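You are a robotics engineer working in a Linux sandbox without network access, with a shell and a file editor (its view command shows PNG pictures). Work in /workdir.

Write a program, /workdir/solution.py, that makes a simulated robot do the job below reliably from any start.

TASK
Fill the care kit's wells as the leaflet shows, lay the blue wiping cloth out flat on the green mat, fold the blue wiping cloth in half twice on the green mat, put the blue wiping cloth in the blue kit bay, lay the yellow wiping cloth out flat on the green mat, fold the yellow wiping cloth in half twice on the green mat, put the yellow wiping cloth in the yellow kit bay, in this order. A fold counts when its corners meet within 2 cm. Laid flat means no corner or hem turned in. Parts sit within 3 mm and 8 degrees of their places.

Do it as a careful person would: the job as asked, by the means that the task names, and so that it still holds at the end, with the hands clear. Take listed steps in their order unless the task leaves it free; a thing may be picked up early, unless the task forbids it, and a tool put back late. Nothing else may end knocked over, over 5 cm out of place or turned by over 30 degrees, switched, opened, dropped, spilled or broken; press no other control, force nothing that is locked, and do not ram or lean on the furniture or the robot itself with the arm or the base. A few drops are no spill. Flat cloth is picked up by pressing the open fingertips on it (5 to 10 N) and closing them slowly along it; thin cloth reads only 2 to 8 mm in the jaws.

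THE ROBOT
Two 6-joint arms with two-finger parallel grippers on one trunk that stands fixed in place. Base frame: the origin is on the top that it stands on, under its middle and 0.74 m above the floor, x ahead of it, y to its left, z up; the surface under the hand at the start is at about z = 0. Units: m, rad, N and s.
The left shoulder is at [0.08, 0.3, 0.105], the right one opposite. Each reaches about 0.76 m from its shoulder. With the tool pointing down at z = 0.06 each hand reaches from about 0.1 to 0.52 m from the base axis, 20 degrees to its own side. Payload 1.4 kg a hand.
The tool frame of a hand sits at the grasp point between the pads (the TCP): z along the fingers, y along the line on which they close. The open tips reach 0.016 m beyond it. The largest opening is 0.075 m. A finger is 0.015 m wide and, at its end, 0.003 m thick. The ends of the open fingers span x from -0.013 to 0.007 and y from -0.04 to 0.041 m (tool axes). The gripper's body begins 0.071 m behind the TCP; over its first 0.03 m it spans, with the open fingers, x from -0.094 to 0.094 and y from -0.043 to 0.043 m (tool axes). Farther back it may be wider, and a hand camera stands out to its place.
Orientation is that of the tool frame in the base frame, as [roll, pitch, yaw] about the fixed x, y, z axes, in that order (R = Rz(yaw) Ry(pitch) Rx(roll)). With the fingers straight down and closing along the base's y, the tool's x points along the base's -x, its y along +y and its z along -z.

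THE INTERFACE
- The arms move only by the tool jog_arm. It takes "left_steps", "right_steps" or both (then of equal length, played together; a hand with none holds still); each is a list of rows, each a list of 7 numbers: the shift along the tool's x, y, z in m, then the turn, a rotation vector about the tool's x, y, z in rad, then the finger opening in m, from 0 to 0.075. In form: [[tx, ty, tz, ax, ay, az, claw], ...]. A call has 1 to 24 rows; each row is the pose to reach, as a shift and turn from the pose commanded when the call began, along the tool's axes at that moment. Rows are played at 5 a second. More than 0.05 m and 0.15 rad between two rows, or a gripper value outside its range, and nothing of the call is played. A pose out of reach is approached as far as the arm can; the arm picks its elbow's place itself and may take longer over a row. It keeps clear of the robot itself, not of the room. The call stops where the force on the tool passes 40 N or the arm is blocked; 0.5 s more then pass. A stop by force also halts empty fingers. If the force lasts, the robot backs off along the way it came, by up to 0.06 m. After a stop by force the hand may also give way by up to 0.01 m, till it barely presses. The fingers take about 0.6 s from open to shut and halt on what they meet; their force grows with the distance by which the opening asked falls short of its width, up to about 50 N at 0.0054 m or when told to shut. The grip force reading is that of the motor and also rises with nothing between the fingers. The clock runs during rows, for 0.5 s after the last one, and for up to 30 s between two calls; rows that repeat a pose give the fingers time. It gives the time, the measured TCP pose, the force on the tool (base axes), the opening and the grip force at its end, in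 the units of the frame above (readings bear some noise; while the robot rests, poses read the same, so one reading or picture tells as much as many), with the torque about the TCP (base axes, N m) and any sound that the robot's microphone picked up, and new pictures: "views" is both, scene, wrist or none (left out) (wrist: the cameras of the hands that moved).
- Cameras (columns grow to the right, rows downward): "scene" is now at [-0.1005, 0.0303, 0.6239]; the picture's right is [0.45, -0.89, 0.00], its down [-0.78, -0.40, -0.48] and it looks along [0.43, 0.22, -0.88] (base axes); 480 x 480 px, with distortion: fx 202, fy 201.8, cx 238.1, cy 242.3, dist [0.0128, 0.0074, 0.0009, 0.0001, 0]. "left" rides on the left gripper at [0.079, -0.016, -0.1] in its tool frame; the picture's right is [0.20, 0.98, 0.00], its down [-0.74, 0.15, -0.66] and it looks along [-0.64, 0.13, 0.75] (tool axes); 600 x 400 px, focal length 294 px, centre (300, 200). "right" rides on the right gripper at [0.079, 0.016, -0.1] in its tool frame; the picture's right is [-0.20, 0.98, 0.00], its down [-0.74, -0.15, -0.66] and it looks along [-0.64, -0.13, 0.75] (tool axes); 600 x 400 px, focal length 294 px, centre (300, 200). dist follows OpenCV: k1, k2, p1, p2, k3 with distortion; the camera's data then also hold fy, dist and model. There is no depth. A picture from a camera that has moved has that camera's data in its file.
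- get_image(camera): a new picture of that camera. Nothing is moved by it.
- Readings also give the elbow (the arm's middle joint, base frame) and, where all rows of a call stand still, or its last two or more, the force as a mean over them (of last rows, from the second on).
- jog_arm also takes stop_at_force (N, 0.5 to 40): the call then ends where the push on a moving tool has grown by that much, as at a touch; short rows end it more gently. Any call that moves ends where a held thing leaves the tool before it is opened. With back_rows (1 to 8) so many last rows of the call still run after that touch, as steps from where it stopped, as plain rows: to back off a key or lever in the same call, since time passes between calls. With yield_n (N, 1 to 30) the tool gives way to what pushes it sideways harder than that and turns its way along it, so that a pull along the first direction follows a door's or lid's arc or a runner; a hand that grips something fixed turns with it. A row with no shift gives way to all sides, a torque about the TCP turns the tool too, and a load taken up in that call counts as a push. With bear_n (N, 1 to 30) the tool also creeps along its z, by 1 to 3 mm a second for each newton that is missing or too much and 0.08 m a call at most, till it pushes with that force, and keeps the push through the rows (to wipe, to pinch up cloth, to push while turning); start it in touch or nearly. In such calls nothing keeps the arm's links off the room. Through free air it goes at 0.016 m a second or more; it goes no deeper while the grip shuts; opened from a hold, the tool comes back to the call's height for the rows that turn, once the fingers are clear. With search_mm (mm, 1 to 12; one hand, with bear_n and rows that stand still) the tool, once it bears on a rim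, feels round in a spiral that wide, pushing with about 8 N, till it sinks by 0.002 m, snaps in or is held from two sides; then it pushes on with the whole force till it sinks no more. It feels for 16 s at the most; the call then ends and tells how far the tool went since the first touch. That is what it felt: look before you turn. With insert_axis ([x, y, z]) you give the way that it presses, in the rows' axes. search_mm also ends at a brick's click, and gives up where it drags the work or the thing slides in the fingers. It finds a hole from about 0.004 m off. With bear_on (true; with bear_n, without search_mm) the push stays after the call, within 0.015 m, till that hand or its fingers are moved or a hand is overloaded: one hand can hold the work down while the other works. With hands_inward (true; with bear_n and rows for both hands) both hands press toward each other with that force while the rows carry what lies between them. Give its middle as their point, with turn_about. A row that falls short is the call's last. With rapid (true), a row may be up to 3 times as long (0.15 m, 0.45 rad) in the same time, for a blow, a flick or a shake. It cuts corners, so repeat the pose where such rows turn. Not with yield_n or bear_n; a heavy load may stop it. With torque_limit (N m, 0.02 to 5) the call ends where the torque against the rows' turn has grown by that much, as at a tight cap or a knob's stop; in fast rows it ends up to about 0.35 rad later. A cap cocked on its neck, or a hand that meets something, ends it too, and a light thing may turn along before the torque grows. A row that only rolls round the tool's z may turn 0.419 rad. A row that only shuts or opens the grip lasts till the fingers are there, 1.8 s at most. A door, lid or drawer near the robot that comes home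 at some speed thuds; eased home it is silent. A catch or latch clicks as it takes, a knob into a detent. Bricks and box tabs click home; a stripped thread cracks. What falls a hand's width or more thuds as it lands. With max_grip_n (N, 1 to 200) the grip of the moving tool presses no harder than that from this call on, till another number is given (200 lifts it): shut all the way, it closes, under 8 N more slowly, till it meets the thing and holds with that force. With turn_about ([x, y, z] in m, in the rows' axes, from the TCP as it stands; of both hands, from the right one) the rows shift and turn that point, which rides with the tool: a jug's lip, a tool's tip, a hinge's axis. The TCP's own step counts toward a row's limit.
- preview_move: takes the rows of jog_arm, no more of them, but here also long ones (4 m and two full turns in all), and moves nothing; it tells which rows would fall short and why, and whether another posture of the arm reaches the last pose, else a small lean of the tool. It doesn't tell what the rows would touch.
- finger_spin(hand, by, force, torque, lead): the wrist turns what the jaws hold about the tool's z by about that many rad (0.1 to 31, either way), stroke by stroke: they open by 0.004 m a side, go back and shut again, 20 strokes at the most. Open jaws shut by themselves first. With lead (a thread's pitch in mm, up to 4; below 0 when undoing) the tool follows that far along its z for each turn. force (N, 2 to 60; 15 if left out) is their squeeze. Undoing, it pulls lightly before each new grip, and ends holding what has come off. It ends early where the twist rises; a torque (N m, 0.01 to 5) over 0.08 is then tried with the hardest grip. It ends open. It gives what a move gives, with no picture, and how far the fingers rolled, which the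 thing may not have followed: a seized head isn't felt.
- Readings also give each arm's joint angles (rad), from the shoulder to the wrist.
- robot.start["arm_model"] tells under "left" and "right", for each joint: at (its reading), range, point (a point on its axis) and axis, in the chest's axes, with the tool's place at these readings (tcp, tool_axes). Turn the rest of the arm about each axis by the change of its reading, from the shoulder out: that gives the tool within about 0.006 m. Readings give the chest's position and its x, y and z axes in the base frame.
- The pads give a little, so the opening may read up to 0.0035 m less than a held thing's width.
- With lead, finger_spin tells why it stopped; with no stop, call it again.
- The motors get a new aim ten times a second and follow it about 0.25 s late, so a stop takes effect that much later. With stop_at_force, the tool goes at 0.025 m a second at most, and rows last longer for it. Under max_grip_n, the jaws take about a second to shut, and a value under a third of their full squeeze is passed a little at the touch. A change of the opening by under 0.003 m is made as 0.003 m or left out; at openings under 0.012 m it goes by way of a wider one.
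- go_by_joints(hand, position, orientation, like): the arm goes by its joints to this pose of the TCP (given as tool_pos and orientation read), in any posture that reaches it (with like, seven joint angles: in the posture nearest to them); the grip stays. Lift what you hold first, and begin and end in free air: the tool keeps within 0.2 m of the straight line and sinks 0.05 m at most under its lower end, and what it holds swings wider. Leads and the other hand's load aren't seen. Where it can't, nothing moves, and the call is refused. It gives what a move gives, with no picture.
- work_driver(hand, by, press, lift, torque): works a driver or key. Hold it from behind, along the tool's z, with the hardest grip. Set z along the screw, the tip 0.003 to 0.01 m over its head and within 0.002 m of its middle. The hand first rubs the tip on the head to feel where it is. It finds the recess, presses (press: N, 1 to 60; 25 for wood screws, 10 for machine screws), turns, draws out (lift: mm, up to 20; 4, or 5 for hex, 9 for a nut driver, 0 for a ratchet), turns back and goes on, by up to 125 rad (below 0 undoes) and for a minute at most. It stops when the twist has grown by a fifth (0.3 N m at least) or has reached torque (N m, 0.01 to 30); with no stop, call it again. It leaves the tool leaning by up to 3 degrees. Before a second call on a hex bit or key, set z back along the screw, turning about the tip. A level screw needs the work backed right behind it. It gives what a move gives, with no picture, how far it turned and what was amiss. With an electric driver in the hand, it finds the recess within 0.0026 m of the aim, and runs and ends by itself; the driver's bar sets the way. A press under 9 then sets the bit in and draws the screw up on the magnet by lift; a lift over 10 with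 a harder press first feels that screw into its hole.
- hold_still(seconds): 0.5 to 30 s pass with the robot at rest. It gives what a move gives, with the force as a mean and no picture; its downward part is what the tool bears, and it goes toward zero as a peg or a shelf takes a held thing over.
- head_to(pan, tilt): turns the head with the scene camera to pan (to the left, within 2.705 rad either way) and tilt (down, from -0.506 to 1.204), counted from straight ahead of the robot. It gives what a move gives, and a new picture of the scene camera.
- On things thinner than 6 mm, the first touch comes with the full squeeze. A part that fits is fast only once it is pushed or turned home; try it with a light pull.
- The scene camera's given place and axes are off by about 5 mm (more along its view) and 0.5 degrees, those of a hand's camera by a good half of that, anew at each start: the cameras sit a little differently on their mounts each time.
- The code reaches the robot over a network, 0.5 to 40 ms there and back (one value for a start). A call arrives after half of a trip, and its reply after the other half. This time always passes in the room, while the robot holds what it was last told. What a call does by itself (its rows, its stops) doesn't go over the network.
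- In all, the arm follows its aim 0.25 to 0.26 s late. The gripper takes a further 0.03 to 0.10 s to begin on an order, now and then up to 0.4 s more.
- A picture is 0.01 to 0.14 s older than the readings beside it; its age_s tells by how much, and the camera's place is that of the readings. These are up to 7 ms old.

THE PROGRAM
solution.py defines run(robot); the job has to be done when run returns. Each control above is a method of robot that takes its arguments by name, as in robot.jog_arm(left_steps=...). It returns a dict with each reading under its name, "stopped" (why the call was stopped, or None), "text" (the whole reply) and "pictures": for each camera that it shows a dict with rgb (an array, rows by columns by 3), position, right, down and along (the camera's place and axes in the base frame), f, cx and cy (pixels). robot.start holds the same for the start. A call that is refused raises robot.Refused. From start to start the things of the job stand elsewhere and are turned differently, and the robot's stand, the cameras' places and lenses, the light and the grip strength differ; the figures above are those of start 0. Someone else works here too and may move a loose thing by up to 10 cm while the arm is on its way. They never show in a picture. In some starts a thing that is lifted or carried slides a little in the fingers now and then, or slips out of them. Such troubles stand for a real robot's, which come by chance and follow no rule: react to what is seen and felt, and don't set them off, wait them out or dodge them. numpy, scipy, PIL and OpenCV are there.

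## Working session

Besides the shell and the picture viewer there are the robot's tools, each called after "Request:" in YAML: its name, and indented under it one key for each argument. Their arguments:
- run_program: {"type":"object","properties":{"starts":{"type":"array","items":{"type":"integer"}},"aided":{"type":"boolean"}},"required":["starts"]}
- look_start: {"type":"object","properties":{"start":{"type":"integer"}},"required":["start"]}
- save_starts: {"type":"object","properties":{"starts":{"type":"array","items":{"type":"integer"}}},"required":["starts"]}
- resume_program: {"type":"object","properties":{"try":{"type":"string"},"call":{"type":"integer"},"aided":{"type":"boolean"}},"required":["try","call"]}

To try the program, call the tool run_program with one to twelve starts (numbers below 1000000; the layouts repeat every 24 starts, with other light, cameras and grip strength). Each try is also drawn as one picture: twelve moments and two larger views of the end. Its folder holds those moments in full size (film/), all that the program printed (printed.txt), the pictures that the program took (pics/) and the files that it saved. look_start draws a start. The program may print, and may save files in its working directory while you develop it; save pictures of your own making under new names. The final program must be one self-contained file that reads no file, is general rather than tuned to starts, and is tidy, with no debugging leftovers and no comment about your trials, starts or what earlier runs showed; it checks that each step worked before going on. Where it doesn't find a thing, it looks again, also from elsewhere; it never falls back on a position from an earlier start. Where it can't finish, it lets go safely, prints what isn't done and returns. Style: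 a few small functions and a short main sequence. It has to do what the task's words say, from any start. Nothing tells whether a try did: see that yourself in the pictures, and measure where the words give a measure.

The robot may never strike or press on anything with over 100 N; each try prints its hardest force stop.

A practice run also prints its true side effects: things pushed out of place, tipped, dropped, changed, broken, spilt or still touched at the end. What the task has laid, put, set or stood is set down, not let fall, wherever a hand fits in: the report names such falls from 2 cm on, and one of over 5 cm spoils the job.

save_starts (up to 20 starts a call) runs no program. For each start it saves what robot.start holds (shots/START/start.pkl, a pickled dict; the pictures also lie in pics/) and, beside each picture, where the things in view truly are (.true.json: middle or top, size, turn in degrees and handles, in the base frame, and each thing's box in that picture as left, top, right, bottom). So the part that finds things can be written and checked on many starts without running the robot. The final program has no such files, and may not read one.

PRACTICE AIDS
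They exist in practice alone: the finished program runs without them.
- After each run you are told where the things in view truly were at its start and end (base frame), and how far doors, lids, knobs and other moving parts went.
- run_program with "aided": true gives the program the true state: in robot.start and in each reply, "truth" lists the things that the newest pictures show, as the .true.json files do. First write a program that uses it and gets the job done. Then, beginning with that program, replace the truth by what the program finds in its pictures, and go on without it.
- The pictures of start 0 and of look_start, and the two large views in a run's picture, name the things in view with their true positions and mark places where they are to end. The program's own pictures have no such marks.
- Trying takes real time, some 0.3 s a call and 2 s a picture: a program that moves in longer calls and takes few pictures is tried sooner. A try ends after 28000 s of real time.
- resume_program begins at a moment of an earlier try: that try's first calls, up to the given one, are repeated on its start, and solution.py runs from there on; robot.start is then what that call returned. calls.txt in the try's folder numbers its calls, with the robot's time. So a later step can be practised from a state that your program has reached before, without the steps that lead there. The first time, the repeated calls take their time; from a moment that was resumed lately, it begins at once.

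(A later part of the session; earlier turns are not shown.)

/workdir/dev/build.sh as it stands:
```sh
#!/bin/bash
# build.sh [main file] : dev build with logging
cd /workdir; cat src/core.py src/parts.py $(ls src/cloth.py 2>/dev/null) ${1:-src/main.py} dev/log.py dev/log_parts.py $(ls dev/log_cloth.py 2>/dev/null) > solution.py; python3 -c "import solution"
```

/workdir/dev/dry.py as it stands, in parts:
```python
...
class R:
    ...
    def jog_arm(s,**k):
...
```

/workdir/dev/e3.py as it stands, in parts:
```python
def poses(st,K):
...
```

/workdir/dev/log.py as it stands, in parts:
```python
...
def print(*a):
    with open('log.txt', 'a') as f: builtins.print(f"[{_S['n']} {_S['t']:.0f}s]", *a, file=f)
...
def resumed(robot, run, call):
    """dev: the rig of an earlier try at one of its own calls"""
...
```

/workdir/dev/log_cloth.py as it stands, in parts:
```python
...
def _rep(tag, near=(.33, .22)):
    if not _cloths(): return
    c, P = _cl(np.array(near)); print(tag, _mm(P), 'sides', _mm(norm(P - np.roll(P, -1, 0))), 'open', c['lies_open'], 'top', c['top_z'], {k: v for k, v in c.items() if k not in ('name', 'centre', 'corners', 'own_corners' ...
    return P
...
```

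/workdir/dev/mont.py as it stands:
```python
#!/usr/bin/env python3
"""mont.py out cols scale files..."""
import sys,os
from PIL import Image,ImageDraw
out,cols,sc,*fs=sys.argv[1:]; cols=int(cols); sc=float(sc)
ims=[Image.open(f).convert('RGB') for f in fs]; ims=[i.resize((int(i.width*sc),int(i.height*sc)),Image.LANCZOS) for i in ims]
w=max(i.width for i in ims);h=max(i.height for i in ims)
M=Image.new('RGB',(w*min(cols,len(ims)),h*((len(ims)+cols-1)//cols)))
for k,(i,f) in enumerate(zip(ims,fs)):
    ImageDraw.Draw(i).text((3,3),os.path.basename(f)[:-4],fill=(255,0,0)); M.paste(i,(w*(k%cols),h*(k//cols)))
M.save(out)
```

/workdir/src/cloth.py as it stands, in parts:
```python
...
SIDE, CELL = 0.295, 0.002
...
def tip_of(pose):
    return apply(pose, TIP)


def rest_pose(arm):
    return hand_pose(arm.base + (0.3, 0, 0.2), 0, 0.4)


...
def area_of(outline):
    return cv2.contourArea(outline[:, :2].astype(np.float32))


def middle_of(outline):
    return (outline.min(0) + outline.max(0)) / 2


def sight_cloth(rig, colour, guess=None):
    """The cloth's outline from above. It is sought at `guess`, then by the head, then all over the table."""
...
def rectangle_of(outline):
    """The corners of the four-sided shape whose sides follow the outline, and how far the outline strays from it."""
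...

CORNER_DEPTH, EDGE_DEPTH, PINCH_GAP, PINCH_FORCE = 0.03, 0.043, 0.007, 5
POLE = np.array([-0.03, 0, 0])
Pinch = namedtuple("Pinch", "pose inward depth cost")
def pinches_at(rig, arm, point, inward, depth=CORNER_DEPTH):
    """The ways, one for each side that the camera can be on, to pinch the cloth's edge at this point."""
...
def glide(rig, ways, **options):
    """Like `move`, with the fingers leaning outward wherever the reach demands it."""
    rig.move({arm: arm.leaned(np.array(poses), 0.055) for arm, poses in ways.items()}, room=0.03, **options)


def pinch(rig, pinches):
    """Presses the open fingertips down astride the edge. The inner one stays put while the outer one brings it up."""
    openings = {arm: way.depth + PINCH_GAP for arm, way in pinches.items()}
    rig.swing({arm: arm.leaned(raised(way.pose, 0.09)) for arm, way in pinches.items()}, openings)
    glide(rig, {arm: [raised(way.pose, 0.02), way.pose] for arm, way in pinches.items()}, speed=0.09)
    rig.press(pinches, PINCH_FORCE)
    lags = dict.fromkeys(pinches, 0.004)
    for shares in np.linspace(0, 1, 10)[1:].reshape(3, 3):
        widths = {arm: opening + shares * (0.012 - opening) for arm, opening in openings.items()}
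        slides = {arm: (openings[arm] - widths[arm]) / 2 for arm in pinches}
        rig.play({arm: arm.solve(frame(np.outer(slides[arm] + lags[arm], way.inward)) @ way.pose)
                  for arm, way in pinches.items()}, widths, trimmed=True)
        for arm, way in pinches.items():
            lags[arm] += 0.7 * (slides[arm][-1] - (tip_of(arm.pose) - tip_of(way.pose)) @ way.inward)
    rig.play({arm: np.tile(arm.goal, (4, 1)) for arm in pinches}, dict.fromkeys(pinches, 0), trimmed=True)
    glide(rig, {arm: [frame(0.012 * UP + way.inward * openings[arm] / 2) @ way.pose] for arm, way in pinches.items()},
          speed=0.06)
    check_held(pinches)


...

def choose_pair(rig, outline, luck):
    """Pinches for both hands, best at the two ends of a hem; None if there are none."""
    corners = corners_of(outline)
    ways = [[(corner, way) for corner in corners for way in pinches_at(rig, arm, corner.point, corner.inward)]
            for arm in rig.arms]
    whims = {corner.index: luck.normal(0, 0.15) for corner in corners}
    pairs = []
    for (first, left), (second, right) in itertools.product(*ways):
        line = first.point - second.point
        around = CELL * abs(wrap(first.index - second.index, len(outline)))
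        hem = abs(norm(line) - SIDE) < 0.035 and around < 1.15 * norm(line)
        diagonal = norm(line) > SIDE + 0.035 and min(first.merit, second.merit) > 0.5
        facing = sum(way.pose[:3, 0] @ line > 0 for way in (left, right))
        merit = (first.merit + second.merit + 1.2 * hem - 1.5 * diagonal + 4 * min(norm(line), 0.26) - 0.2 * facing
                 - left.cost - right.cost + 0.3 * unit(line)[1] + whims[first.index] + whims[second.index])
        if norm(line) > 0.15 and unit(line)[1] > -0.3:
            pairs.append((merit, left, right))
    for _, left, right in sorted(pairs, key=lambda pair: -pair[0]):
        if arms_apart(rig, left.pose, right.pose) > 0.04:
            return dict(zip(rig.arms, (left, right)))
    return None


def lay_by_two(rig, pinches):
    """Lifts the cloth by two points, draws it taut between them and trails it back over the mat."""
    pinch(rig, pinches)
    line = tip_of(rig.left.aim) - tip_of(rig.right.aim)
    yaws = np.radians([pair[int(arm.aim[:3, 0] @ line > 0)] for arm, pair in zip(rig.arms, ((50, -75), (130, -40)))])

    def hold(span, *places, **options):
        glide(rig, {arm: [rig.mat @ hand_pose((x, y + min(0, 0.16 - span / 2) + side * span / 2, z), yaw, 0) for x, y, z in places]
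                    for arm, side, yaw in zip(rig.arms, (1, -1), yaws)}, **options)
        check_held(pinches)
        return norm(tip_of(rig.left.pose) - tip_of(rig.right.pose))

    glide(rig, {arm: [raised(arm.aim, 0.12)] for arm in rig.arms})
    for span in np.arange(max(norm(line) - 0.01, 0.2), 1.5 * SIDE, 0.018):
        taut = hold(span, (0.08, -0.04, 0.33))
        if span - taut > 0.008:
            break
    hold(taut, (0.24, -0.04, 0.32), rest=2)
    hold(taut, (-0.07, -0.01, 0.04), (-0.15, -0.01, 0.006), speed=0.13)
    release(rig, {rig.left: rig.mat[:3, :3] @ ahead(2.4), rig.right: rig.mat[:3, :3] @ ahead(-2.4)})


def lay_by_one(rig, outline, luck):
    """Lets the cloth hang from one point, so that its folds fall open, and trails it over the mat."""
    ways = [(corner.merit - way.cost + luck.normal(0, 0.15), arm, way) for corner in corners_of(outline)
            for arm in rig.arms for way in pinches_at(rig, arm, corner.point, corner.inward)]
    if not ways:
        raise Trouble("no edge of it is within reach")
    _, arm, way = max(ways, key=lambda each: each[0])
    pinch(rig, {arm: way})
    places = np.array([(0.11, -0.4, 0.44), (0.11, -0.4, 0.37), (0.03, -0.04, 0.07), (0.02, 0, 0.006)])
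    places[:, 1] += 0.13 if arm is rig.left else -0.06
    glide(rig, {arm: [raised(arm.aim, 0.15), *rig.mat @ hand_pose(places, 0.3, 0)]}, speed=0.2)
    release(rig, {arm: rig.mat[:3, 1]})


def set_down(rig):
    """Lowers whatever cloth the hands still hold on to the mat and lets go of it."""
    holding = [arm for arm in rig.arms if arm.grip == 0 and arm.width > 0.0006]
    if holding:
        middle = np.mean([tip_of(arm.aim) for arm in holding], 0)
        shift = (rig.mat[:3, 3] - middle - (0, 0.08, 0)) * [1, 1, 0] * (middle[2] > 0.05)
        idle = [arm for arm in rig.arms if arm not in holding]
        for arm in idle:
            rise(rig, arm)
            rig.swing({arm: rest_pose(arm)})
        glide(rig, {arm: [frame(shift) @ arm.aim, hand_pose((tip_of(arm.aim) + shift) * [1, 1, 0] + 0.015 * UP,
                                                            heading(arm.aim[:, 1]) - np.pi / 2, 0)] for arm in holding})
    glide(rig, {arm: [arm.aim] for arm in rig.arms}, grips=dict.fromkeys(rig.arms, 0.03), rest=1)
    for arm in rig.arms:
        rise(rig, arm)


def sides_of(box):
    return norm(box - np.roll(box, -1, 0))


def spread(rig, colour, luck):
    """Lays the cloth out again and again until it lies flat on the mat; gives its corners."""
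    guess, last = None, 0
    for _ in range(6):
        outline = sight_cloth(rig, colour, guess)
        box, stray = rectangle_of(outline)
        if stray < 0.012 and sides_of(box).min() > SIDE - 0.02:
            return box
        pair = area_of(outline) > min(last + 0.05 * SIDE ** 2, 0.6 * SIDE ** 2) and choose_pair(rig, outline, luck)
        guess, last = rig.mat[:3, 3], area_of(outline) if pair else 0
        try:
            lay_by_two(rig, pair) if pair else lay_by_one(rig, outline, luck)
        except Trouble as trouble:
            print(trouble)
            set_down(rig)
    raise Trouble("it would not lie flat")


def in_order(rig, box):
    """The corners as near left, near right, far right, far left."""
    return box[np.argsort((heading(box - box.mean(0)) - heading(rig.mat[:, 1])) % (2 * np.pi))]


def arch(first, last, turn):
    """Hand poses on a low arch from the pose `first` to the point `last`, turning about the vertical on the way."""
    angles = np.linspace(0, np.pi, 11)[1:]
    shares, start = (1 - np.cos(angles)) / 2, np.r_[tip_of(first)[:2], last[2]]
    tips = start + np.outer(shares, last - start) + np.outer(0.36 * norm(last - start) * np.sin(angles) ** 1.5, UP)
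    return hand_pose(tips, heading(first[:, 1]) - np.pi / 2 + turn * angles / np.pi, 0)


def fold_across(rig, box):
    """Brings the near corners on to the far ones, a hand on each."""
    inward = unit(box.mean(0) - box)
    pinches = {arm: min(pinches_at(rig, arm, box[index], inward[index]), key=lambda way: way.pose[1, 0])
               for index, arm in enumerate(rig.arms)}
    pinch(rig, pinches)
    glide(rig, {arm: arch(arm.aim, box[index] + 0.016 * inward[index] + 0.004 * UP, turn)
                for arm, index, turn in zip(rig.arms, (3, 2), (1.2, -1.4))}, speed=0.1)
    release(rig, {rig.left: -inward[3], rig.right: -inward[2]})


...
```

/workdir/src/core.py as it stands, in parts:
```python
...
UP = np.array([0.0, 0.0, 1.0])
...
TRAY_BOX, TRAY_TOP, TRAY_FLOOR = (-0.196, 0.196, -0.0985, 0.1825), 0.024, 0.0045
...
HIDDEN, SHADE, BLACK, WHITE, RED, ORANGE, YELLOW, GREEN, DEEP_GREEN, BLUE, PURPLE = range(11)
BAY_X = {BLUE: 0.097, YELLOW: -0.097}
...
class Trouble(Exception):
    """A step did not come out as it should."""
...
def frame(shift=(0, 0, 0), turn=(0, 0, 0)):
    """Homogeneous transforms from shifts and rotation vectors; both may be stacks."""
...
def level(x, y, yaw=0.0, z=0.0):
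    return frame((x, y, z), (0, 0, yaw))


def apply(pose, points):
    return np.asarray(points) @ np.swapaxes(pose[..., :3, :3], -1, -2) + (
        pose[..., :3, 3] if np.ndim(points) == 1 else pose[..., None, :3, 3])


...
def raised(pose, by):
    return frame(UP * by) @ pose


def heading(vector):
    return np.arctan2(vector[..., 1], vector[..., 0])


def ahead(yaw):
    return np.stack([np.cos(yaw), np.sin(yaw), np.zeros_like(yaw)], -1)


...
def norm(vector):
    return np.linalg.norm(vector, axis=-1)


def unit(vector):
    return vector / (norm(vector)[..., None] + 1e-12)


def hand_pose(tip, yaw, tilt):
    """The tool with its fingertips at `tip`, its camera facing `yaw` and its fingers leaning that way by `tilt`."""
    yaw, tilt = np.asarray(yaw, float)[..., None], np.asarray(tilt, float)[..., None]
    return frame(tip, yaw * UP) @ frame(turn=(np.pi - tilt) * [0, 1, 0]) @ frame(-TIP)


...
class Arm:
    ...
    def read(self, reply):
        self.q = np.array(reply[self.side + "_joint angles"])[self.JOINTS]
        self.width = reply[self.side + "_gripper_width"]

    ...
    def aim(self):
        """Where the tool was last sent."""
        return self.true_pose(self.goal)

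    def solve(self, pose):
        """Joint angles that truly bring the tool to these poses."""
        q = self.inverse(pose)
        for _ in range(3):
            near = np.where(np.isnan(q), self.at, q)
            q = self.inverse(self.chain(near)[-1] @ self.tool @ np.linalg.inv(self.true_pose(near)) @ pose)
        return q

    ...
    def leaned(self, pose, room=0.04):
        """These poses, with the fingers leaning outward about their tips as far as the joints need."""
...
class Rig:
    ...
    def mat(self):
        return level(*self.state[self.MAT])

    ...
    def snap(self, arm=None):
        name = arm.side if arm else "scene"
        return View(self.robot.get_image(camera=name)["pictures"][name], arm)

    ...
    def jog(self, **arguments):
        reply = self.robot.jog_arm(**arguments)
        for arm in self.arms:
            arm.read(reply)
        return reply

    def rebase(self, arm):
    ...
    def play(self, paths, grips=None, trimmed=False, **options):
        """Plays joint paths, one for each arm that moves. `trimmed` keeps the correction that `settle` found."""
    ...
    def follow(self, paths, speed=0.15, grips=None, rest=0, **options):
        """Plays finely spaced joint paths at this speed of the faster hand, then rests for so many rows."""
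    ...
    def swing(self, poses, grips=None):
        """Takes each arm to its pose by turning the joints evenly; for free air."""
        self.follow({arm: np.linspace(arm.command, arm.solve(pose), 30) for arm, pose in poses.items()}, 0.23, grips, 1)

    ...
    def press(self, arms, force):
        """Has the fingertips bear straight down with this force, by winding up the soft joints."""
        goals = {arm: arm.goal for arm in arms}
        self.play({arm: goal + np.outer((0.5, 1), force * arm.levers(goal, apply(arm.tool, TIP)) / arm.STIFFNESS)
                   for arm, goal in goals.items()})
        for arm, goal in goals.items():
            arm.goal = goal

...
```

View /workdir/tmp/a.png

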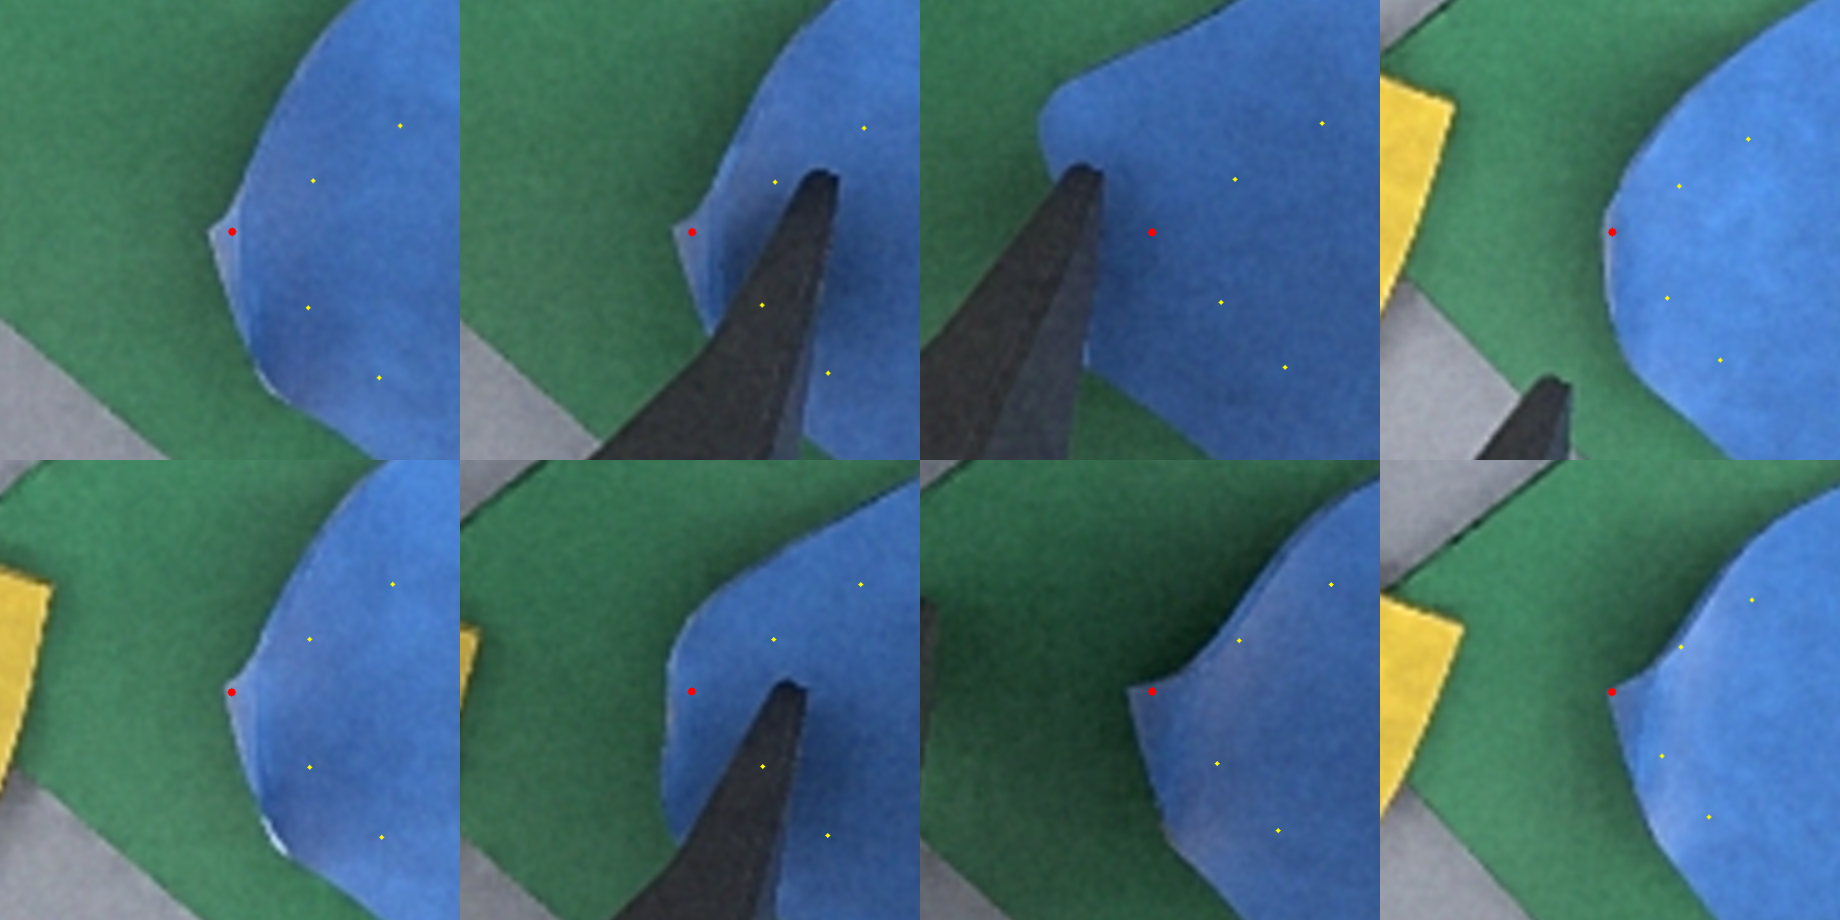

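```bash
cd /workdir && python3 - <<'E'
import re
s=open('src/cloth.py').read()
a=s.index('def pinch(rig'); b=s.index('def choose_pair')
s=s[:a]+'''def come_down(rig, poses, widths):
    rig.swing({arm: arm.leaned(raised(pose, 0.08)) for arm, pose in poses.items()}, widths)
    glide(rig, {arm: [raised(pose, 0.015), pose] for arm, pose in poses.items()}, speed=0.09)


def ease_off(rig, arms, height):
    """Lifts pressing fingertips straight up from where friction has kept them, so that nothing is dragged."""
    for arm in arms:
        arm.goal = arm.solve(arm.leaned(frame((tip_of(arm.pose) - tip_of(arm.aim)) * [1, 1, 0]) @ arm.aim, 0.03))
    glide(rig, {arm: [raised(arm.aim, height)] for arm in arms}, speed=0.08)


def pinch(rig, pinches):
    """Presses the open fingertips down astride the edge, shuts them slowly and lifts the edge a little."""
    come_down(rig, {arm: way.pose for arm, way in pinches.items()},
              {arm: way.depth + PINCH_GAP for arm, way in pinches.items()})
    for _ in range(4):
        with contextlib.suppress(Trouble):  # The robot stops if the rising cloth touches the pads and leaves them again.
            rig.press(pinches, PINCH_FORCE)
            widths = np.r_[np.arange(max(arm.width for arm in pinches) - 0.004, 0.0119, -0.004), 0, 0, 0, 0]
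            rig.play({arm: np.tile(arm.goal, (len(widths), 1)) for arm in pinches}, dict.fromkeys(pinches, widths), True)
            break
    ease_off(rig, pinches, 0.012)
    check_held(pinches)


def check_held(arms):
    for arm in arms:
        if arm.width < 0.0006:
            raise Trouble(f"the {arm.side} hand holds no cloth")


def release(rig, arms, opening=0.03):
    glide(rig, {arm: [arm.aim] for arm in arms}, grips=dict.fromkeys(arms, opening), rest=2)
    glide(rig, {arm: [raised(arm.aim, 0.08)] for arm in arms}, speed=0.1)


def smooth(rig, point, inward, start=0.042, stroke=0.06):
    """Pins the cloth with one finger, `start` inside its edge, while the other one brushes out over that edge."""
    arm = rig.left
    way = min(pinches_at(rig, arm, point + inward * (start - stroke + PINCH_GAP), inward, stroke - PINCH_GAP),
              key=lambda each: each.cost)
    middle = tip_of(way.pose)
    pose = frame(middle + way.inward * stroke / 2, np.cross(UP, way.inward) * BRUSH_SLOPE) @ frame(-middle) @ way.pose
    come_down(rig, {arm: pose}, {arm: 0})
    rig.press([arm], 4)
    widths = np.linspace(0, stroke, 11)[1:]
    rig.play({arm: arm.solve(frame(np.outer(widths / 2, BRUSH_SLOPE * UP - way.inward)) @ pose)}, {arm: widths}, True)
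    ease_off(rig, [arm], 0.06)


'''+s[b:]
s=s.replace('CORNER_DEPTH, EDGE_DEPTH, PINCH_GAP, PINCH_FORCE = 0.03, 0.043, 0.007, 5','CORNER_DEPTH, EDGE_DEPTH, PINCH_GAP, PINCH_FORCE, BRUSH_SLOPE = 0.032, 0.046, 0.007, 7, 0.036')
s=s.replace('''    release(rig, {rig.left: rig.mat[:3, :3] @ ahead(2.4), rig.right: rig.mat[:3, :3] @ ahead(-2.4)})''','''    release(rig, rig.arms)''')
s=s.replace('release(rig, {arm: rig.mat[:3, 1]})','release(rig, [arm])')
a=s.index('def fold_across'); 
s=s[:a]+'''def mirrored(way, first, last):
    """Where the cloth under the inner finger has to go for a fold that brings `first` on to `last`."""
    held, across = tip_of(way.pose) + way.inward * (way.depth + PINCH_GAP) / 2, unit(last - first)
    return held + across * ((first + last - 2 * held) @ across)


def fold_across(rig, box):
    """Brings the near corners on to the far ones, a hand on each."""
    inward = unit(box.mean(0) - box)
    pinches = {arm: min(pinches_at(rig, arm, box[index], inward[index]), key=lambda way: way.pose[1, 0])
               for index, arm in enumerate(rig.arms)}
    pinch(rig, pinches)
    glide(rig, {arm: arch(arm.aim, mirrored(pinches[arm], box[index], box[3 - index]) + 0.008 * UP, turn)
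                for arm, index, turn in zip(rig.arms, (0, 1), (1.2, -1.4))}, speed=0.1)
    release(rig, rig.arms)
    rig.swing({rig.right: rest_pose(rig.right)})
    for index in (3, 2):
        smooth(rig, box[index], inward[index])


def fold_along(rig, box):
    """Brings the left edge on to the right one, held at its middle."""
    arm, first, last = rig.left, box[[0, 3]].mean(0), box[[1, 2]].mean(0)
    way = min(pinches_at(rig, arm, first, unit(last - first), EDGE_DEPTH), key=lambda each: each.cost)
    pinch(rig, {arm: way})
    glide(rig, {arm: arch(arm.aim, mirrored(way, box[3], box[2]) + 0.012 * UP, 0)}, speed=0.1)
    release(rig, [arm], 0.05)


def put_in_bay(rig, colour, box):
    """Lifts the folded cloth by the middle of its last fold and trails it into its bay."""
    arm, spine, hems = rig.left, box[[0, 3]].mean(0), box[[1, 2]].mean(0)
    pinch(rig, {arm: min(pinches_at(rig, arm, spine, unit(hems - spine)), key=lambda each: each.cost)})
    bay = rig.tray @ level(BAY_X[colour], 0, 0, TRAY_FLOOR)
    lift = [frame(share * (hems - spine) + height * UP) @ arm.aim for share, height in ((0.2, 0.07), (0.55, 0.14))]
    glide(rig, {arm: [*lift, bay @ hand_pose((0, -0.075, 0.17), 0, 0)]}, speed=0.1, rest=3)
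    glide(rig, {arm: bay @ hand_pose([(0, -0.072, 0.135), (0, -0.01, 0.095), (0, 0.04, 0.04), (0, 0.052, 0.008)], 0, 0)}, speed=0.07)
    release(rig, [arm])
'''
open('src/cloth.py','w').write(s)
s=open('dev/log_cloth.py').read()
s+='''def _spy(name, before=False):
    f = globals()[name]
    def g(rig, *a, **k):
        def shot(tag):
            for m in rig.arms:
                if tip_of(m.aim)[2] < .15: rig.snap(m)
            _rep(f'    {tag} {name}', tip_of(rig.left.aim))
        if before: shot('before')
        out = f(rig, *a, **k); shot('after'); return out
    globals()[name] = g
'''
open('dev/log_cloth.py','w').write(s)
E
cat > dev/m_c6.py <<'E'


def run(robot):
    rig = resumed(robot, '033_start1', 347)
    _spy('pinch'); _spy('release', True); _spy('smooth')
    box = in_order(rig, rectangle_of(sight_cloth(rig, BLUE, np.array([.32, .23, 0])))[0])
    fold_across(rig, box)
    sight_cloth(rig, BLUE, np.array([.39, .23, 0]))
E
dev/build.sh dev/m_c6.py && FROM=7 python3 dev/dry.py 018_start1 | tail -3
cat > dev/new.sh <<'E'
#!/bin/bash
# new.sh RUN [cam]: the pictures that a resumed run took itself
cd /workdir; n=$(grep -o 'pics [0-9]*' runs/$1*/log.txt | tail -1 | cut -d' ' -f2); ls runs/$1*/pics/*.png | sort -V | tail -$n | grep "${2:-png}"
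E
chmod +x dev/new.sh
```

```text
[378 41s]     after smooth [[169, 378, 17], [457, 370, 3], [449, 77, 3], [164, 95, 6]] sides [288, 293, 286, 283] open 0.99 top 0.017 
[382 44s] END real 1 cpu 2 pics 12
```

Request:
resume_program:
  try: "033_start1"
  call: 347
  aided: true

```text
start 1: the program ran to its end; ended at 514 s after 35 calls; force stops 0; side effects: none; picture: runs/034_start1/film.png
truly, at the start (base frame, m): cleaner bottle middle [0.227, 0.339, 0.057], turned 70.0 degrees; defoamer bottle middle [0.196, 0.184, 0.045], turned 86.0 degrees; test strip tube middle [0.369, 0.28, 0.039], turned 98.0 degrees; grease pot middle [0.315, 0.38, 0.024], turned 90.0 degrees; drain stopper middle [0.379, 0.145, 0.022], turned 88.0 degrees; fuse case middle [0.228, 0.254, 0.025], turned 106.0 degrees; hand brush middle [0.302, 0.147, 0.024], turned 74.0 degrees; wiping cloth middle [0.378, -0.049, 0.019], its own corners [[0.423, -0.158, 0.024], [0.366, -0.081, 0.001], [0.276, 0.072, 0.003], [0.41, -0.138, 0.039]], 25% lying open; green mat top [0.335, 0.25, 0.002], turned 90.0 degrees; blue kit bay top [0.412, 0.555, 0.004], turned 90.0 degrees; wiping cloth middle [0.166, -0.065, 0.016], its own corners [[0.281, -0.098, 0.003], [0.185, -0.076, 0.001], [0.16, 0.085, 0.011], [0.046, -0.073, 0.003]], 30% lying open; yellow kit bay top [0.218, 0.555, 0.004], turned 90.0 degrees; care kit tray middle [0.315, 0.597, 0.012], turned 90.0 degrees
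truly, at the end (base frame, m): cleaner bottle middle [0.153, 0.696, 0.059], turned 90.0 degrees; defoamer bottle middle [0.211, 0.697, 0.047], turned 116.0 degrees; hand brush middle [0.487, 0.697, 0.026], turned 90.0 degrees; wiping cloth middle [0.407, 0.239, 0.007], its own corners [[0.484, 0.342, 0.021], [0.464, 0.377, 0.003], [0.457, 0.083, 0.003], [0.404, 0.109, 0.007]], 42% lying open; green mat top [0.335, 0.25, 0.002], turned 90.0 degrees; blue kit bay top [0.412, 0.555, 0.004], turned 90.0 degrees; wiping cloth middle [0.166, -0.063, 0.015], its own corners [[0.281, -0.098, 0.004], [0.185, -0.075, 0.001], [0.165, 0.091, 0.003], [0.044, -0.069, 0.004]], 31% lying open
```

```bash
cd /workdir && cat runs/034_start1/log.txt | cut -c1-200; python3 dev/mont.py tmp/a.png 4 .8 $(dev/new.sh 034 | tail -12)
```

```text
[351 468s] SIGHT v 1 area 0.99 stray 10.9 [[162, 82], [459, 90], [463, 380], [169, 380]] [297, 290, 294, 297]
[351 468s]   truth [[167, 377, 6], [463, 377, 3], [460, 88, 3], [170, 91, 3]] sides [296, 289, 290, 286] open 0.99 top 0.011 
[351 468s] PINCH [('left', [178, 371], 'yaw', 40, 'tilt', 17, 0.08), ('right', [171, 91], 'yaw', -225, 'tilt', 1, 0.0)]
[356 478s]   widths [0.0018, 0.0018]
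[358 478s]     after pinch [[192, 362, 24], [455, 378, 3], [452, 86, 3], [171, 97, 9]] sides [264, 292, 281, 266] open 0.96 top 0.025 
[361 483s]     before release [[441, 358, 28], [455, 378, 3], [449, 85, 3], [433, 117, 11]] sides [35, 293, 37, 242] open 0.4 top 0.032 
[361 483s]   release at [[441, 356, 15], [430, 116, 16]] aim [[442, 356, 10], [435, 112, 10]] [0.0018, 0.0014]
[365 486s]     after release [[464, 348, 40], [455, 379, 3], [449, 85, 3], [400, 114, 11]] sides [49, 294, 57, 245] open 0.41 top 0.04 
[372 501s]     after smooth [[474, 344, 21], [455, 379, 3], [449, 85, 3], [401, 113, 10]] sides [44, 294, 56, 243] open 0.42 top 0.024 
[378 510s]     after smooth [[475, 344, 21], [455, 379, 3], [449, 85, 3], [396, 111, 7]] sides [44, 294, 59, 247] open 0.42 top 0.024 
[382 514s] SIGHT v 11 area 0.41 stray 20.0 [[333, 103], [450, 83], [461, 383], [340, 389]] [119, 301, 121, 286]
[382 514s]   truth [[475, 344, 21], [455, 379, 3], [449, 85, 3], [396, 111, 7]] sides [44, 294, 59, 247] open 0.42 top 0.024 
[382 514s] END real 170 cpu 2 pics 12
```

View /workdir/tmp/a.png

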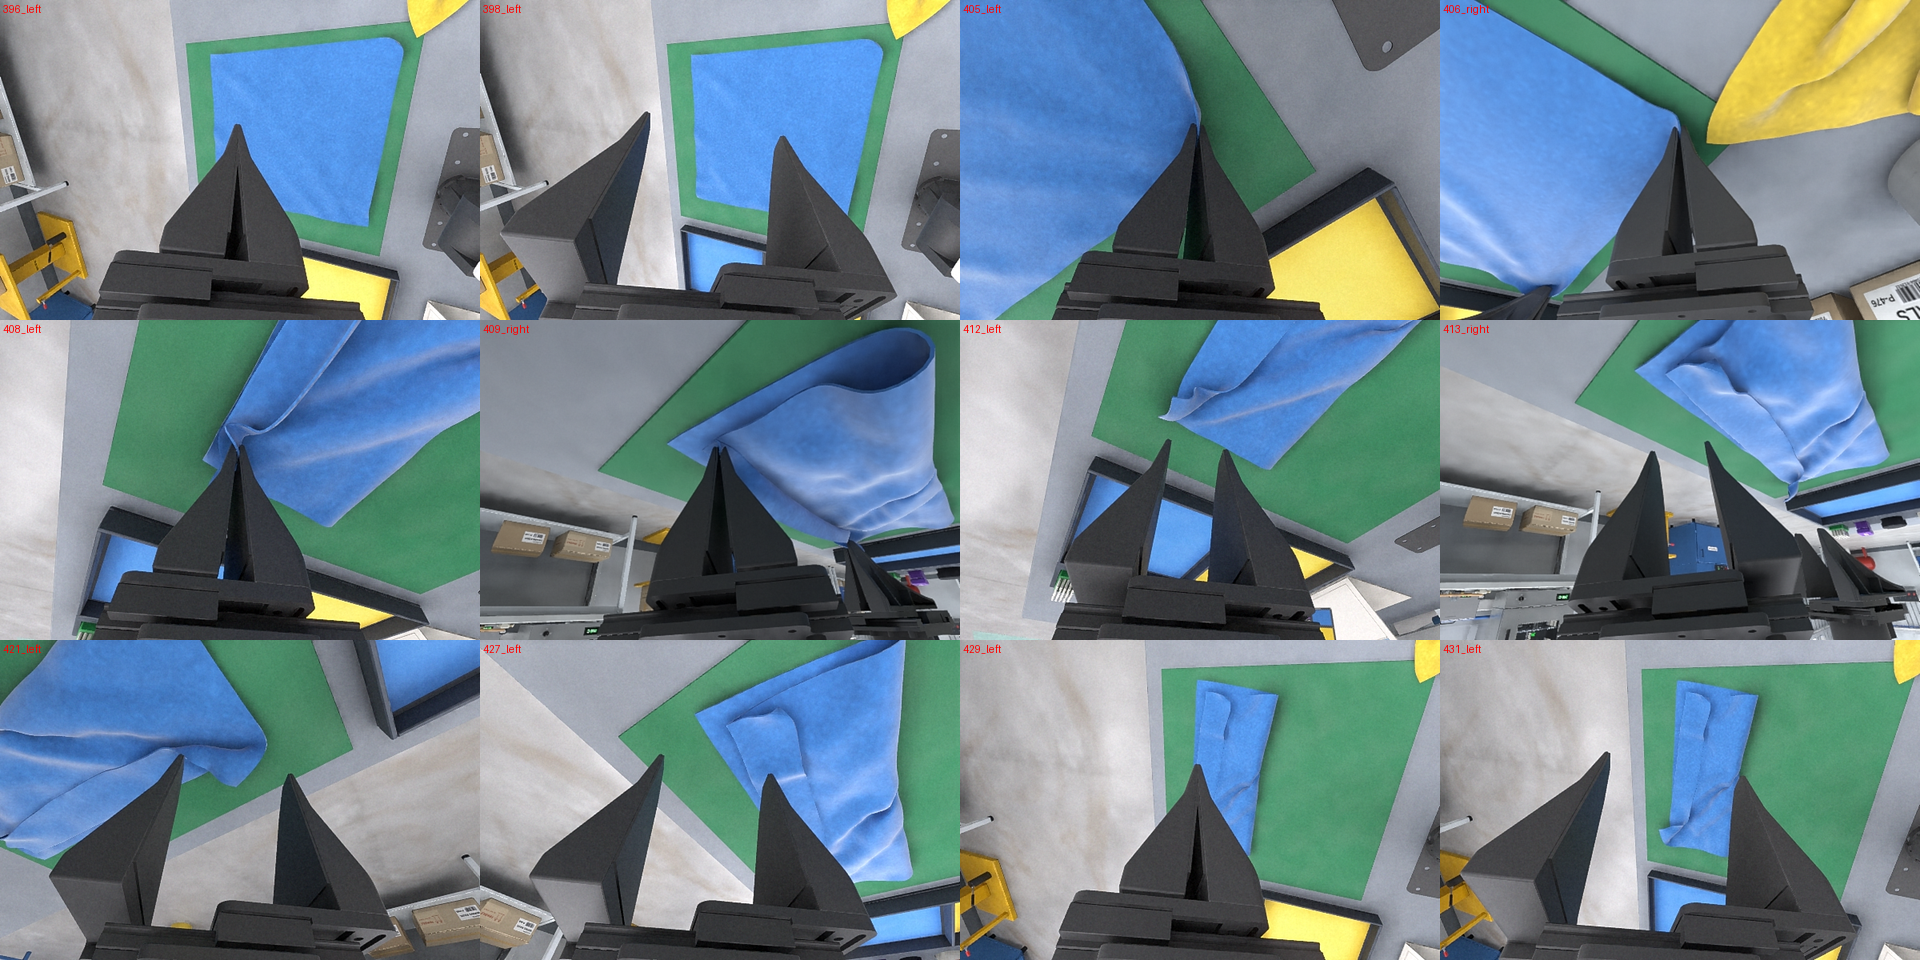

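```bash
cd /workdir
python3 - <<'E'
s=open('src/cloth.py').read()
s=s.replace('''    hold(taut, (0.24, -0.04, 0.32), rest=2)
    hold(taut, (-0.07, -0.01, 0.04), (-0.15, -0.01, 0.006), speed=0.13)''','''    hold(taut, (0.24, -0.02, 0.32), rest=2)
    hold(taut - 0.004, (-0.04, 0.01, 0.04), (-0.12, 0.01, 0.008), speed=0.13)''')
a=s.index('def arch('); b=s.index('def mirrored')
s=s[:a]+'''def yaw_of(pose):
    return heading(pose[:, 1]) - np.pi / 2


def arch(first, last, profile, yaw, turn=0.0):
    """Hand poses between two points, from a profile of shares of the way and heights; the hand turns on the way."""
    shares, heights = np.transpose(profile)
    return hand_pose(first + np.outer(shares, last - first) + np.outer(heights, UP), yaw + turn * shares, 0)


'''+s[b:]
a=s.index('    glide(rig, {arm: arch(arm.aim, mirrored(pinches'); b=s.index('    release(rig, rig.arms)\n    rig.swing')
s=s[:a]+'''
    def carry(inset, *profile, **options):
        ends = box + np.sqrt(2) * inset * inward
        glide(rig, {arm: arch(ends[index], ends[3 - index], profile, yaw_of(pinches[arm].pose), turn)
                    for arm, index, turn in zip(rig.arms, (0, 1), (1.2, -1.4))}, **options)
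        check_held(rig.arms)

    carry(0.008, (0.05, 0.025), (0.3, 0.08), (0.5, 0.09), speed=0.1, rest=1)
    inset = (SIDE - norm(tip_of(rig.left.pose) - tip_of(rig.right.pose))) / 2 + 0.002
    print('inset', inset)
    carry(inset, (0.6, 0.065), (0.85, 0.022), (1, 0.008), speed=0.06, rest=4)
'''+s[b:]
s=s.replace("heading(arm.aim[:, 1]) - np.pi / 2, 0)] for","yaw_of(arm.aim), 0)] for")
open('src/cloth.py','w').write(s)
E
cat > dev/m_c12.py <<'E'


def run(robot):
    rig = resumed(robot, '033_start1', 347)
    _spy('pinch'); _spy('release', True); _spy('smooth')
    o = sight_cloth(rig, BLUE, np.array([.32, .23, 0]))
    lay_by_two(rig, choose_pair(rig, o, np.random.default_rng(1)))
    box = in_order(rig, rectangle_of(sight_cloth(rig, BLUE, np.array([.34, .25, 0])))[0])
    for i in (0, 1): smooth(rig, box[i], unit(box.mean(0) - box[i]))
    sight_cloth(rig, BLUE, np.array([.34, .25, 0]))
E
dev/build.sh dev/m_c6.py && FROM=7 python3 dev/dry.py 018_start1 | tail -2; dev/build.sh dev/m_c12.py; python3 - <<'E'
import pickle
O=pickle.load(open('/workdir/tmp/outlines.pkl','rb')); print(len(O))
E
sed -i 's/O=iter(pickle.load(open(.\/workdir\/tmp\/outlines.pkl.,.rb.))\[int(os.environ.get(.FROM.,0)):\])/import itertools; O=pickle.load(open("\/workdir\/tmp\/outlines.pkl","rb")); O=itertools.cycle([O[int(k)] for k in os.environ.get("FROM","7").split(",")])/' dev/dry.py;  python3 dev/dry.py 018_start1 | tail -2
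```

```text
[383 46s] END real 1 cpu 2 pics 12

9
[397 58s] END real 5 cpu 5 pics 14
```

Request:
resume_program:
  try: "033_start1"
  call: 347
  aided: true

```text
start 1: the program ran to its end; ended at 478 s after 9 calls; force stops 0; side effects: wj cloth blue is still touched; picture: runs/035_start1/film.png
truly, at the start (base frame, m): cleaner bottle middle [0.227, 0.339, 0.057], turned 70.0 degrees; defoamer bottle middle [0.196, 0.184, 0.045], turned 86.0 degrees; test strip tube middle [0.369, 0.28, 0.039], turned 98.0 degrees; grease pot middle [0.315, 0.38, 0.024], turned 90.0 degrees; drain stopper middle [0.379, 0.145, 0.022], turned 88.0 degrees; fuse case middle [0.228, 0.254, 0.025], turned 106.0 degrees; hand brush middle [0.302, 0.147, 0.024], turned 74.0 degrees; wiping cloth middle [0.378, -0.049, 0.019], its own corners [[0.423, -0.158, 0.024], [0.366, -0.081, 0.001], [0.276, 0.072, 0.003], [0.41, -0.138, 0.039]], 25% lying open; green mat top [0.335, 0.25, 0.002], turned 90.0 degrees; blue kit bay top [0.412, 0.555, 0.004], turned 90.0 degrees; wiping cloth middle [0.166, -0.065, 0.016], its own corners [[0.281, -0.098, 0.003], [0.185, -0.076, 0.001], [0.16, 0.085, 0.011], [0.046, -0.073, 0.003]], 30% lying open; yellow kit bay top [0.218, 0.555, 0.004], turned 90.0 degrees; care kit tray middle [0.315, 0.597, 0.012], turned 90.0 degrees
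truly, at the end (base frame, m): cleaner bottle middle [0.153, 0.696, 0.059], turned 90.0 degrees; defoamer bottle middle [0.211, 0.697, 0.047], turned 116.0 degrees; test strip tube middle [0.261, 0.697, 0.041], turned 128.0 degrees; grease pot middle [0.32, 0.697, 0.026], turned 100.0 degrees; drain stopper middle [0.385, 0.697, 0.024], turned -172.0 degrees; wiping cloth middle [0.322, 0.231, 0.004], its own corners [[0.176, 0.376, 0.006], [0.449, 0.358, 0.003], [0.447, 0.109, 0.003], [0.179, 0.09, 0.003]], 97% lying open; green mat top [0.335, 0.25, 0.002], turned 90.0 degrees; wiping cloth middle [0.166, -0.066, 0.016], its own corners [[0.281, -0.098, 0.003], [0.185, -0.076, 0.001], [0.158, 0.085, 0.003], [0.045, -0.073, 0.004]], 30% lying open; yellow kit bay top [0.218, 0.555, 0.004], turned 90.0 degrees; care kit tray middle [0.315, 0.597, 0.012], turned 90.0 degrees
```

```bash
cd /workdir && cat runs/035_start1/log.txt | cut -c1-200; python3 dev/mont.py tmp/a.png 4 .8 $(dev/new.sh 035 | tail -12)
```

```text
[351 468s] SIGHT v 1 area 0.99 stray 12.1 [[162, 83], [458, 90], [462, 380], [170, 379]] [296, 290, 293, 297]
[351 468s]   truth [[167, 377, 6], [463, 377, 3], [460, 88, 3], [170, 91, 3]] sides [296, 289, 290, 286] open 0.99 top 0.011 
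[351 468s] PINCH [('left', [454, 362], 'yaw', -241, 'tilt', 1, 0.0), ('right', [451, 100], 'yaw', 40, 'tilt', 22, 0.1)]
[355 478s]   widths [0.0018, 0.0014]
[355 478s] Traceback run:1294 > run:1234 > lay_by_two:1093 > pinch:1356 > pinch:1039 > ease_off:1026 > glide:1014 > move:461 > follow:455 > play:435 > jog:414 > call:1252 > call:67 > _answer:53 Refuse
[355 478s] END real 29 cpu 1 pics 2
```

View /workdir/tmp/a.png

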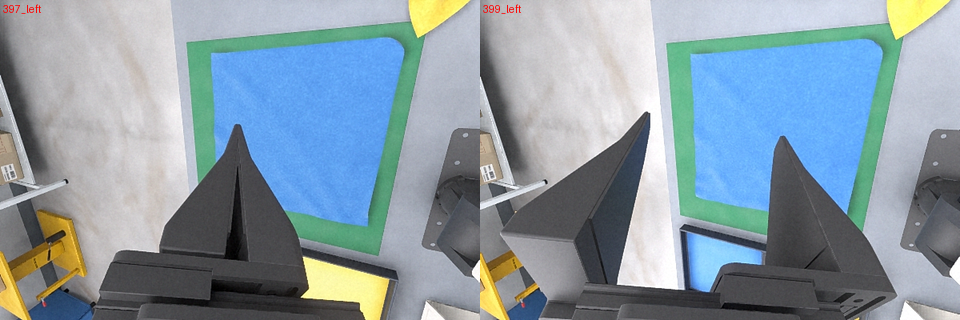

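```bash
cd /workdir && grep Trace runs/035_start1/log.txt | cut -c190-500; python3 - <<'E'
s=open('src/cloth.py').read()
a=s.index('    for arm in arms:\n        arm.goal = arm.solve(arm.leaned(frame'); b=s.index('def pinch(rig')
s=s[:a]+'''    paths = {}
    for arm in arms:
        shifts = (tip_of(arm.pose) - tip_of(arm.aim)) * [1, 1, 0] + np.outer(np.linspace(0, height, 4), UP)
        paths[arm] = np.vstack([arm.command, arm.solve(arm.leaned(frame(shifts) @ arm.aim))])
    rig.follow(paths, 0.1)


'''+s[b:]
open('src/cloth.py','w').write(s)
s=open('src/core.py').read()
s=s.replace('''        reply = self.robot.jog_arm(**arguments)
''','''        try:
            reply = self.robot.jog_arm(**arguments)
        except self.robot.Refused as refusal:
            raise Trouble(f"the robot refused a move: {refusal}") from refusal
''')
open('src/core.py','w').write(s)
E
dev/build.sh dev/m_c12.py; python3 dev/dry.py 018_start1 | tail -2
```

```text
r:53 Refused('row 1 steps farther than a row can; nothing moved')
[397 59s] END real 4 cpu 4 pics 14
```

Request:
resume_program:
  try: "033_start1"
  call: 347
  aided: true

```text
start 1: the program ran to its end; ended at 478 s after 9 calls; force stops 0; side effects: wj cloth blue is still touched; picture: runs/036_start1/film.png
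truly, at the start (base frame, m): cleaner bottle middle [0.227, 0.339, 0.057], turned 70.0 degrees; defoamer bottle middle [0.196, 0.184, 0.045], turned 86.0 degrees; test strip tube middle [0.369, 0.28, 0.039], turned 98.0 degrees; grease pot middle [0.315, 0.38, 0.024], turned 90.0 degrees; drain stopper middle [0.379, 0.145, 0.022], turned 88.0 degrees; fuse case middle [0.228, 0.254, 0.025], turned 106.0 degrees; hand brush middle [0.302, 0.147, 0.024], turned 74.0 degrees; wiping cloth middle [0.378, -0.049, 0.019], its own corners [[0.423, -0.158, 0.024], [0.366, -0.081, 0.001], [0.276, 0.072, 0.003], [0.41, -0.138, 0.039]], 25% lying open; green mat top [0.335, 0.25, 0.002], turned 90.0 degrees; blue kit bay top [0.412, 0.555, 0.004], turned 90.0 degrees; wiping cloth middle [0.166, -0.065, 0.016], its own corners [[0.281, -0.098, 0.003], [0.185, -0.076, 0.001], [0.16, 0.085, 0.011], [0.046, -0.073, 0.003]], 30% lying open; yellow kit bay top [0.218, 0.555, 0.004], turned 90.0 degrees; care kit tray middle [0.315, 0.597, 0.012], turned 90.0 degrees
truly, at the end (base frame, m): cleaner bottle middle [0.153, 0.696, 0.059], turned 90.0 degrees; defoamer bottle middle [0.211, 0.697, 0.047], turned 116.0 degrees; test strip tube middle [0.261, 0.697, 0.041], turned 128.0 degrees; grease pot middle [0.32, 0.697, 0.026], turned 100.0 degrees; drain stopper middle [0.385, 0.697, 0.024], turned -172.0 degrees; wiping cloth middle [0.324, 0.232, 0.004], its own corners [[0.179, 0.377, 0.007], [0.447, 0.36, 0.008], [0.446, 0.108, 0.003], [0.182, 0.09, 0.003]], 96% lying open; green mat top [0.335, 0.25, 0.002], turned 90.0 degrees; wiping cloth middle [0.166, -0.066, 0.016], its own corners [[0.281, -0.098, 0.003], [0.185, -0.076, 0.001], [0.158, 0.085, 0.003], [0.045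, -0.073, 0.004]], 30% lying open; yellow kit bay top [0.218, 0.555, 0.004], turned 90.0 degrees; care kit tray middle [0.315, 0.597, 0.012], turned 90.0 degrees
```

```bash
cd /workdir && cat runs/036_start1/log.txt | cut -c1-200; python3 dev/mont.py tmp/a.png 4 .8 $(dev/new.sh 036 | tail -12)
```

```text
[351 468s] SIGHT v 1 area 0.99 stray 12.5 [[162, 82], [458, 90], [463, 380], [170, 380]] [296, 290, 293, 298]
[351 468s]   truth [[167, 377, 6], [463, 377, 3], [460, 88, 3], [170, 91, 3]] sides [296, 289, 290, 286] open 0.99 top 0.011 
[351 468s] PINCH [('left', [455, 363], 'yaw', -238, 'tilt', 1, 0.0), ('right', [450, 100], 'yaw', 45, 'tilt', 22, 0.1)]
[356 478s]   widths [0.0018, 0.0]
[356 478s] Traceback run:1299 > run:1239 > lay_by_two:1098 > pinch:1361 > pinch:1045 > check_held:1051 Trouble('the right hand holds no cloth')
[356 478s] END real 26 cpu 1 pics 2
```

View /workdir/tmp/a.png

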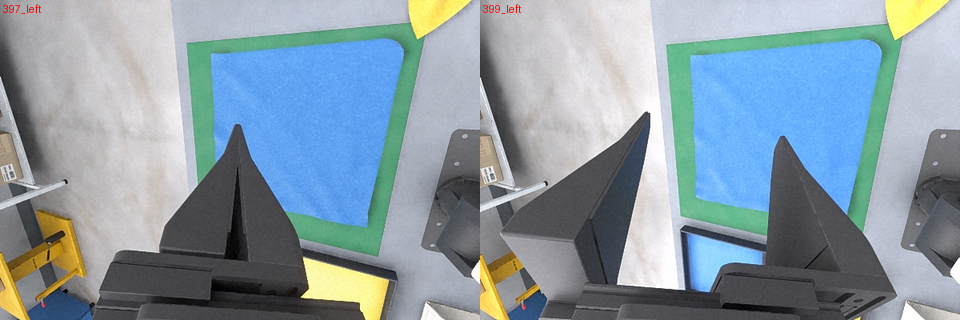

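```bash
cd /workdir && python3 - <<'E'
s=open('src/cloth.py').read()
s=s.replace('= 0.032, 0.046, 0.007, 7, 0.036','= 0.038, 0.046, 0.007, 7, 0.036')
a=s.index('def spread('); b=s.index('def in_order')
s=s[:a]+'''def flat_corners(rig, colour, outline):
    """Smooths the corners of a cloth that lies open in its place on the mat. Gives them, or None if it is not flat."""
    for round in range(3):
        box, stray = rectangle_of(outline)
        box = in_order(rig, box)
        if stray > 0.03 or norm(box - apply(rig.mat, LAID_OUT)).max() > 0.022:
            break
        blunt = box[norm(box[:, None] - outline).min(1) > 0.006]
        if round and stray < 0.008 and sides_of(box).min() > SIDE - 0.012:
            return box, outline
        if round < 2:
            for corner in np.unique([*blunt, *box[:2 * (round == 0)]], axis=0):
                smooth(rig, corner, unit(box.mean(0) - corner))
            outline = sight_cloth(rig, colour, box.mean(0))
    return None, outline


def spread(rig, colour, luck, guess=None):
    """Lays the cloth out again and again until it lies flat on the mat; gives its corners."""
    last = 0
    for _ in range(6):
        box, outline = flat_corners(rig, colour, sight_cloth(rig, colour, guess))
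        if box is not None:
            return box
        pair = area_of(outline) > min(last + 0.05 * SIDE ** 2, 0.6 * SIDE ** 2) and choose_pair(rig, outline, luck)
        try:
            lay_by_two(rig, pair) if pair else lay_by_one(rig, outline, luck)
            guess, last = rig.mat[:3, 3], area_of(outline) if pair else 0
        except Trouble as trouble:
            print(trouble)
            set_down(rig)
            guess = middle_of(outline)
    raise Trouble("it would not lie flat")


'''+s[b:]
s=s.replace('''POLE = np''','''LAID_OUT = SIDE / 2 * np.array([(-1, 1, 0), (-1, -1, 0), (1, -1, 0), (1, 1, 0)]) + (0.01, 0.01, 0.004)
POLE = np''')
open('src/cloth.py','w').write(s)
E
cat > dev/m_c12.py <<'E'


def run(robot):
    rig = resumed(robot, '033_start1', 347)
    _spy('pinch'); _spy('release', True); _spy('smooth')
    spread(rig, BLUE, np.random.default_rng(1), np.array([.32, .23, 0]))
E
dev/build.sh dev/m_c12.py; python3 dev/dry.py 018_start1 | tail -2
```

```text
[486 173s] END real 20 cpu 21 pics 39
```

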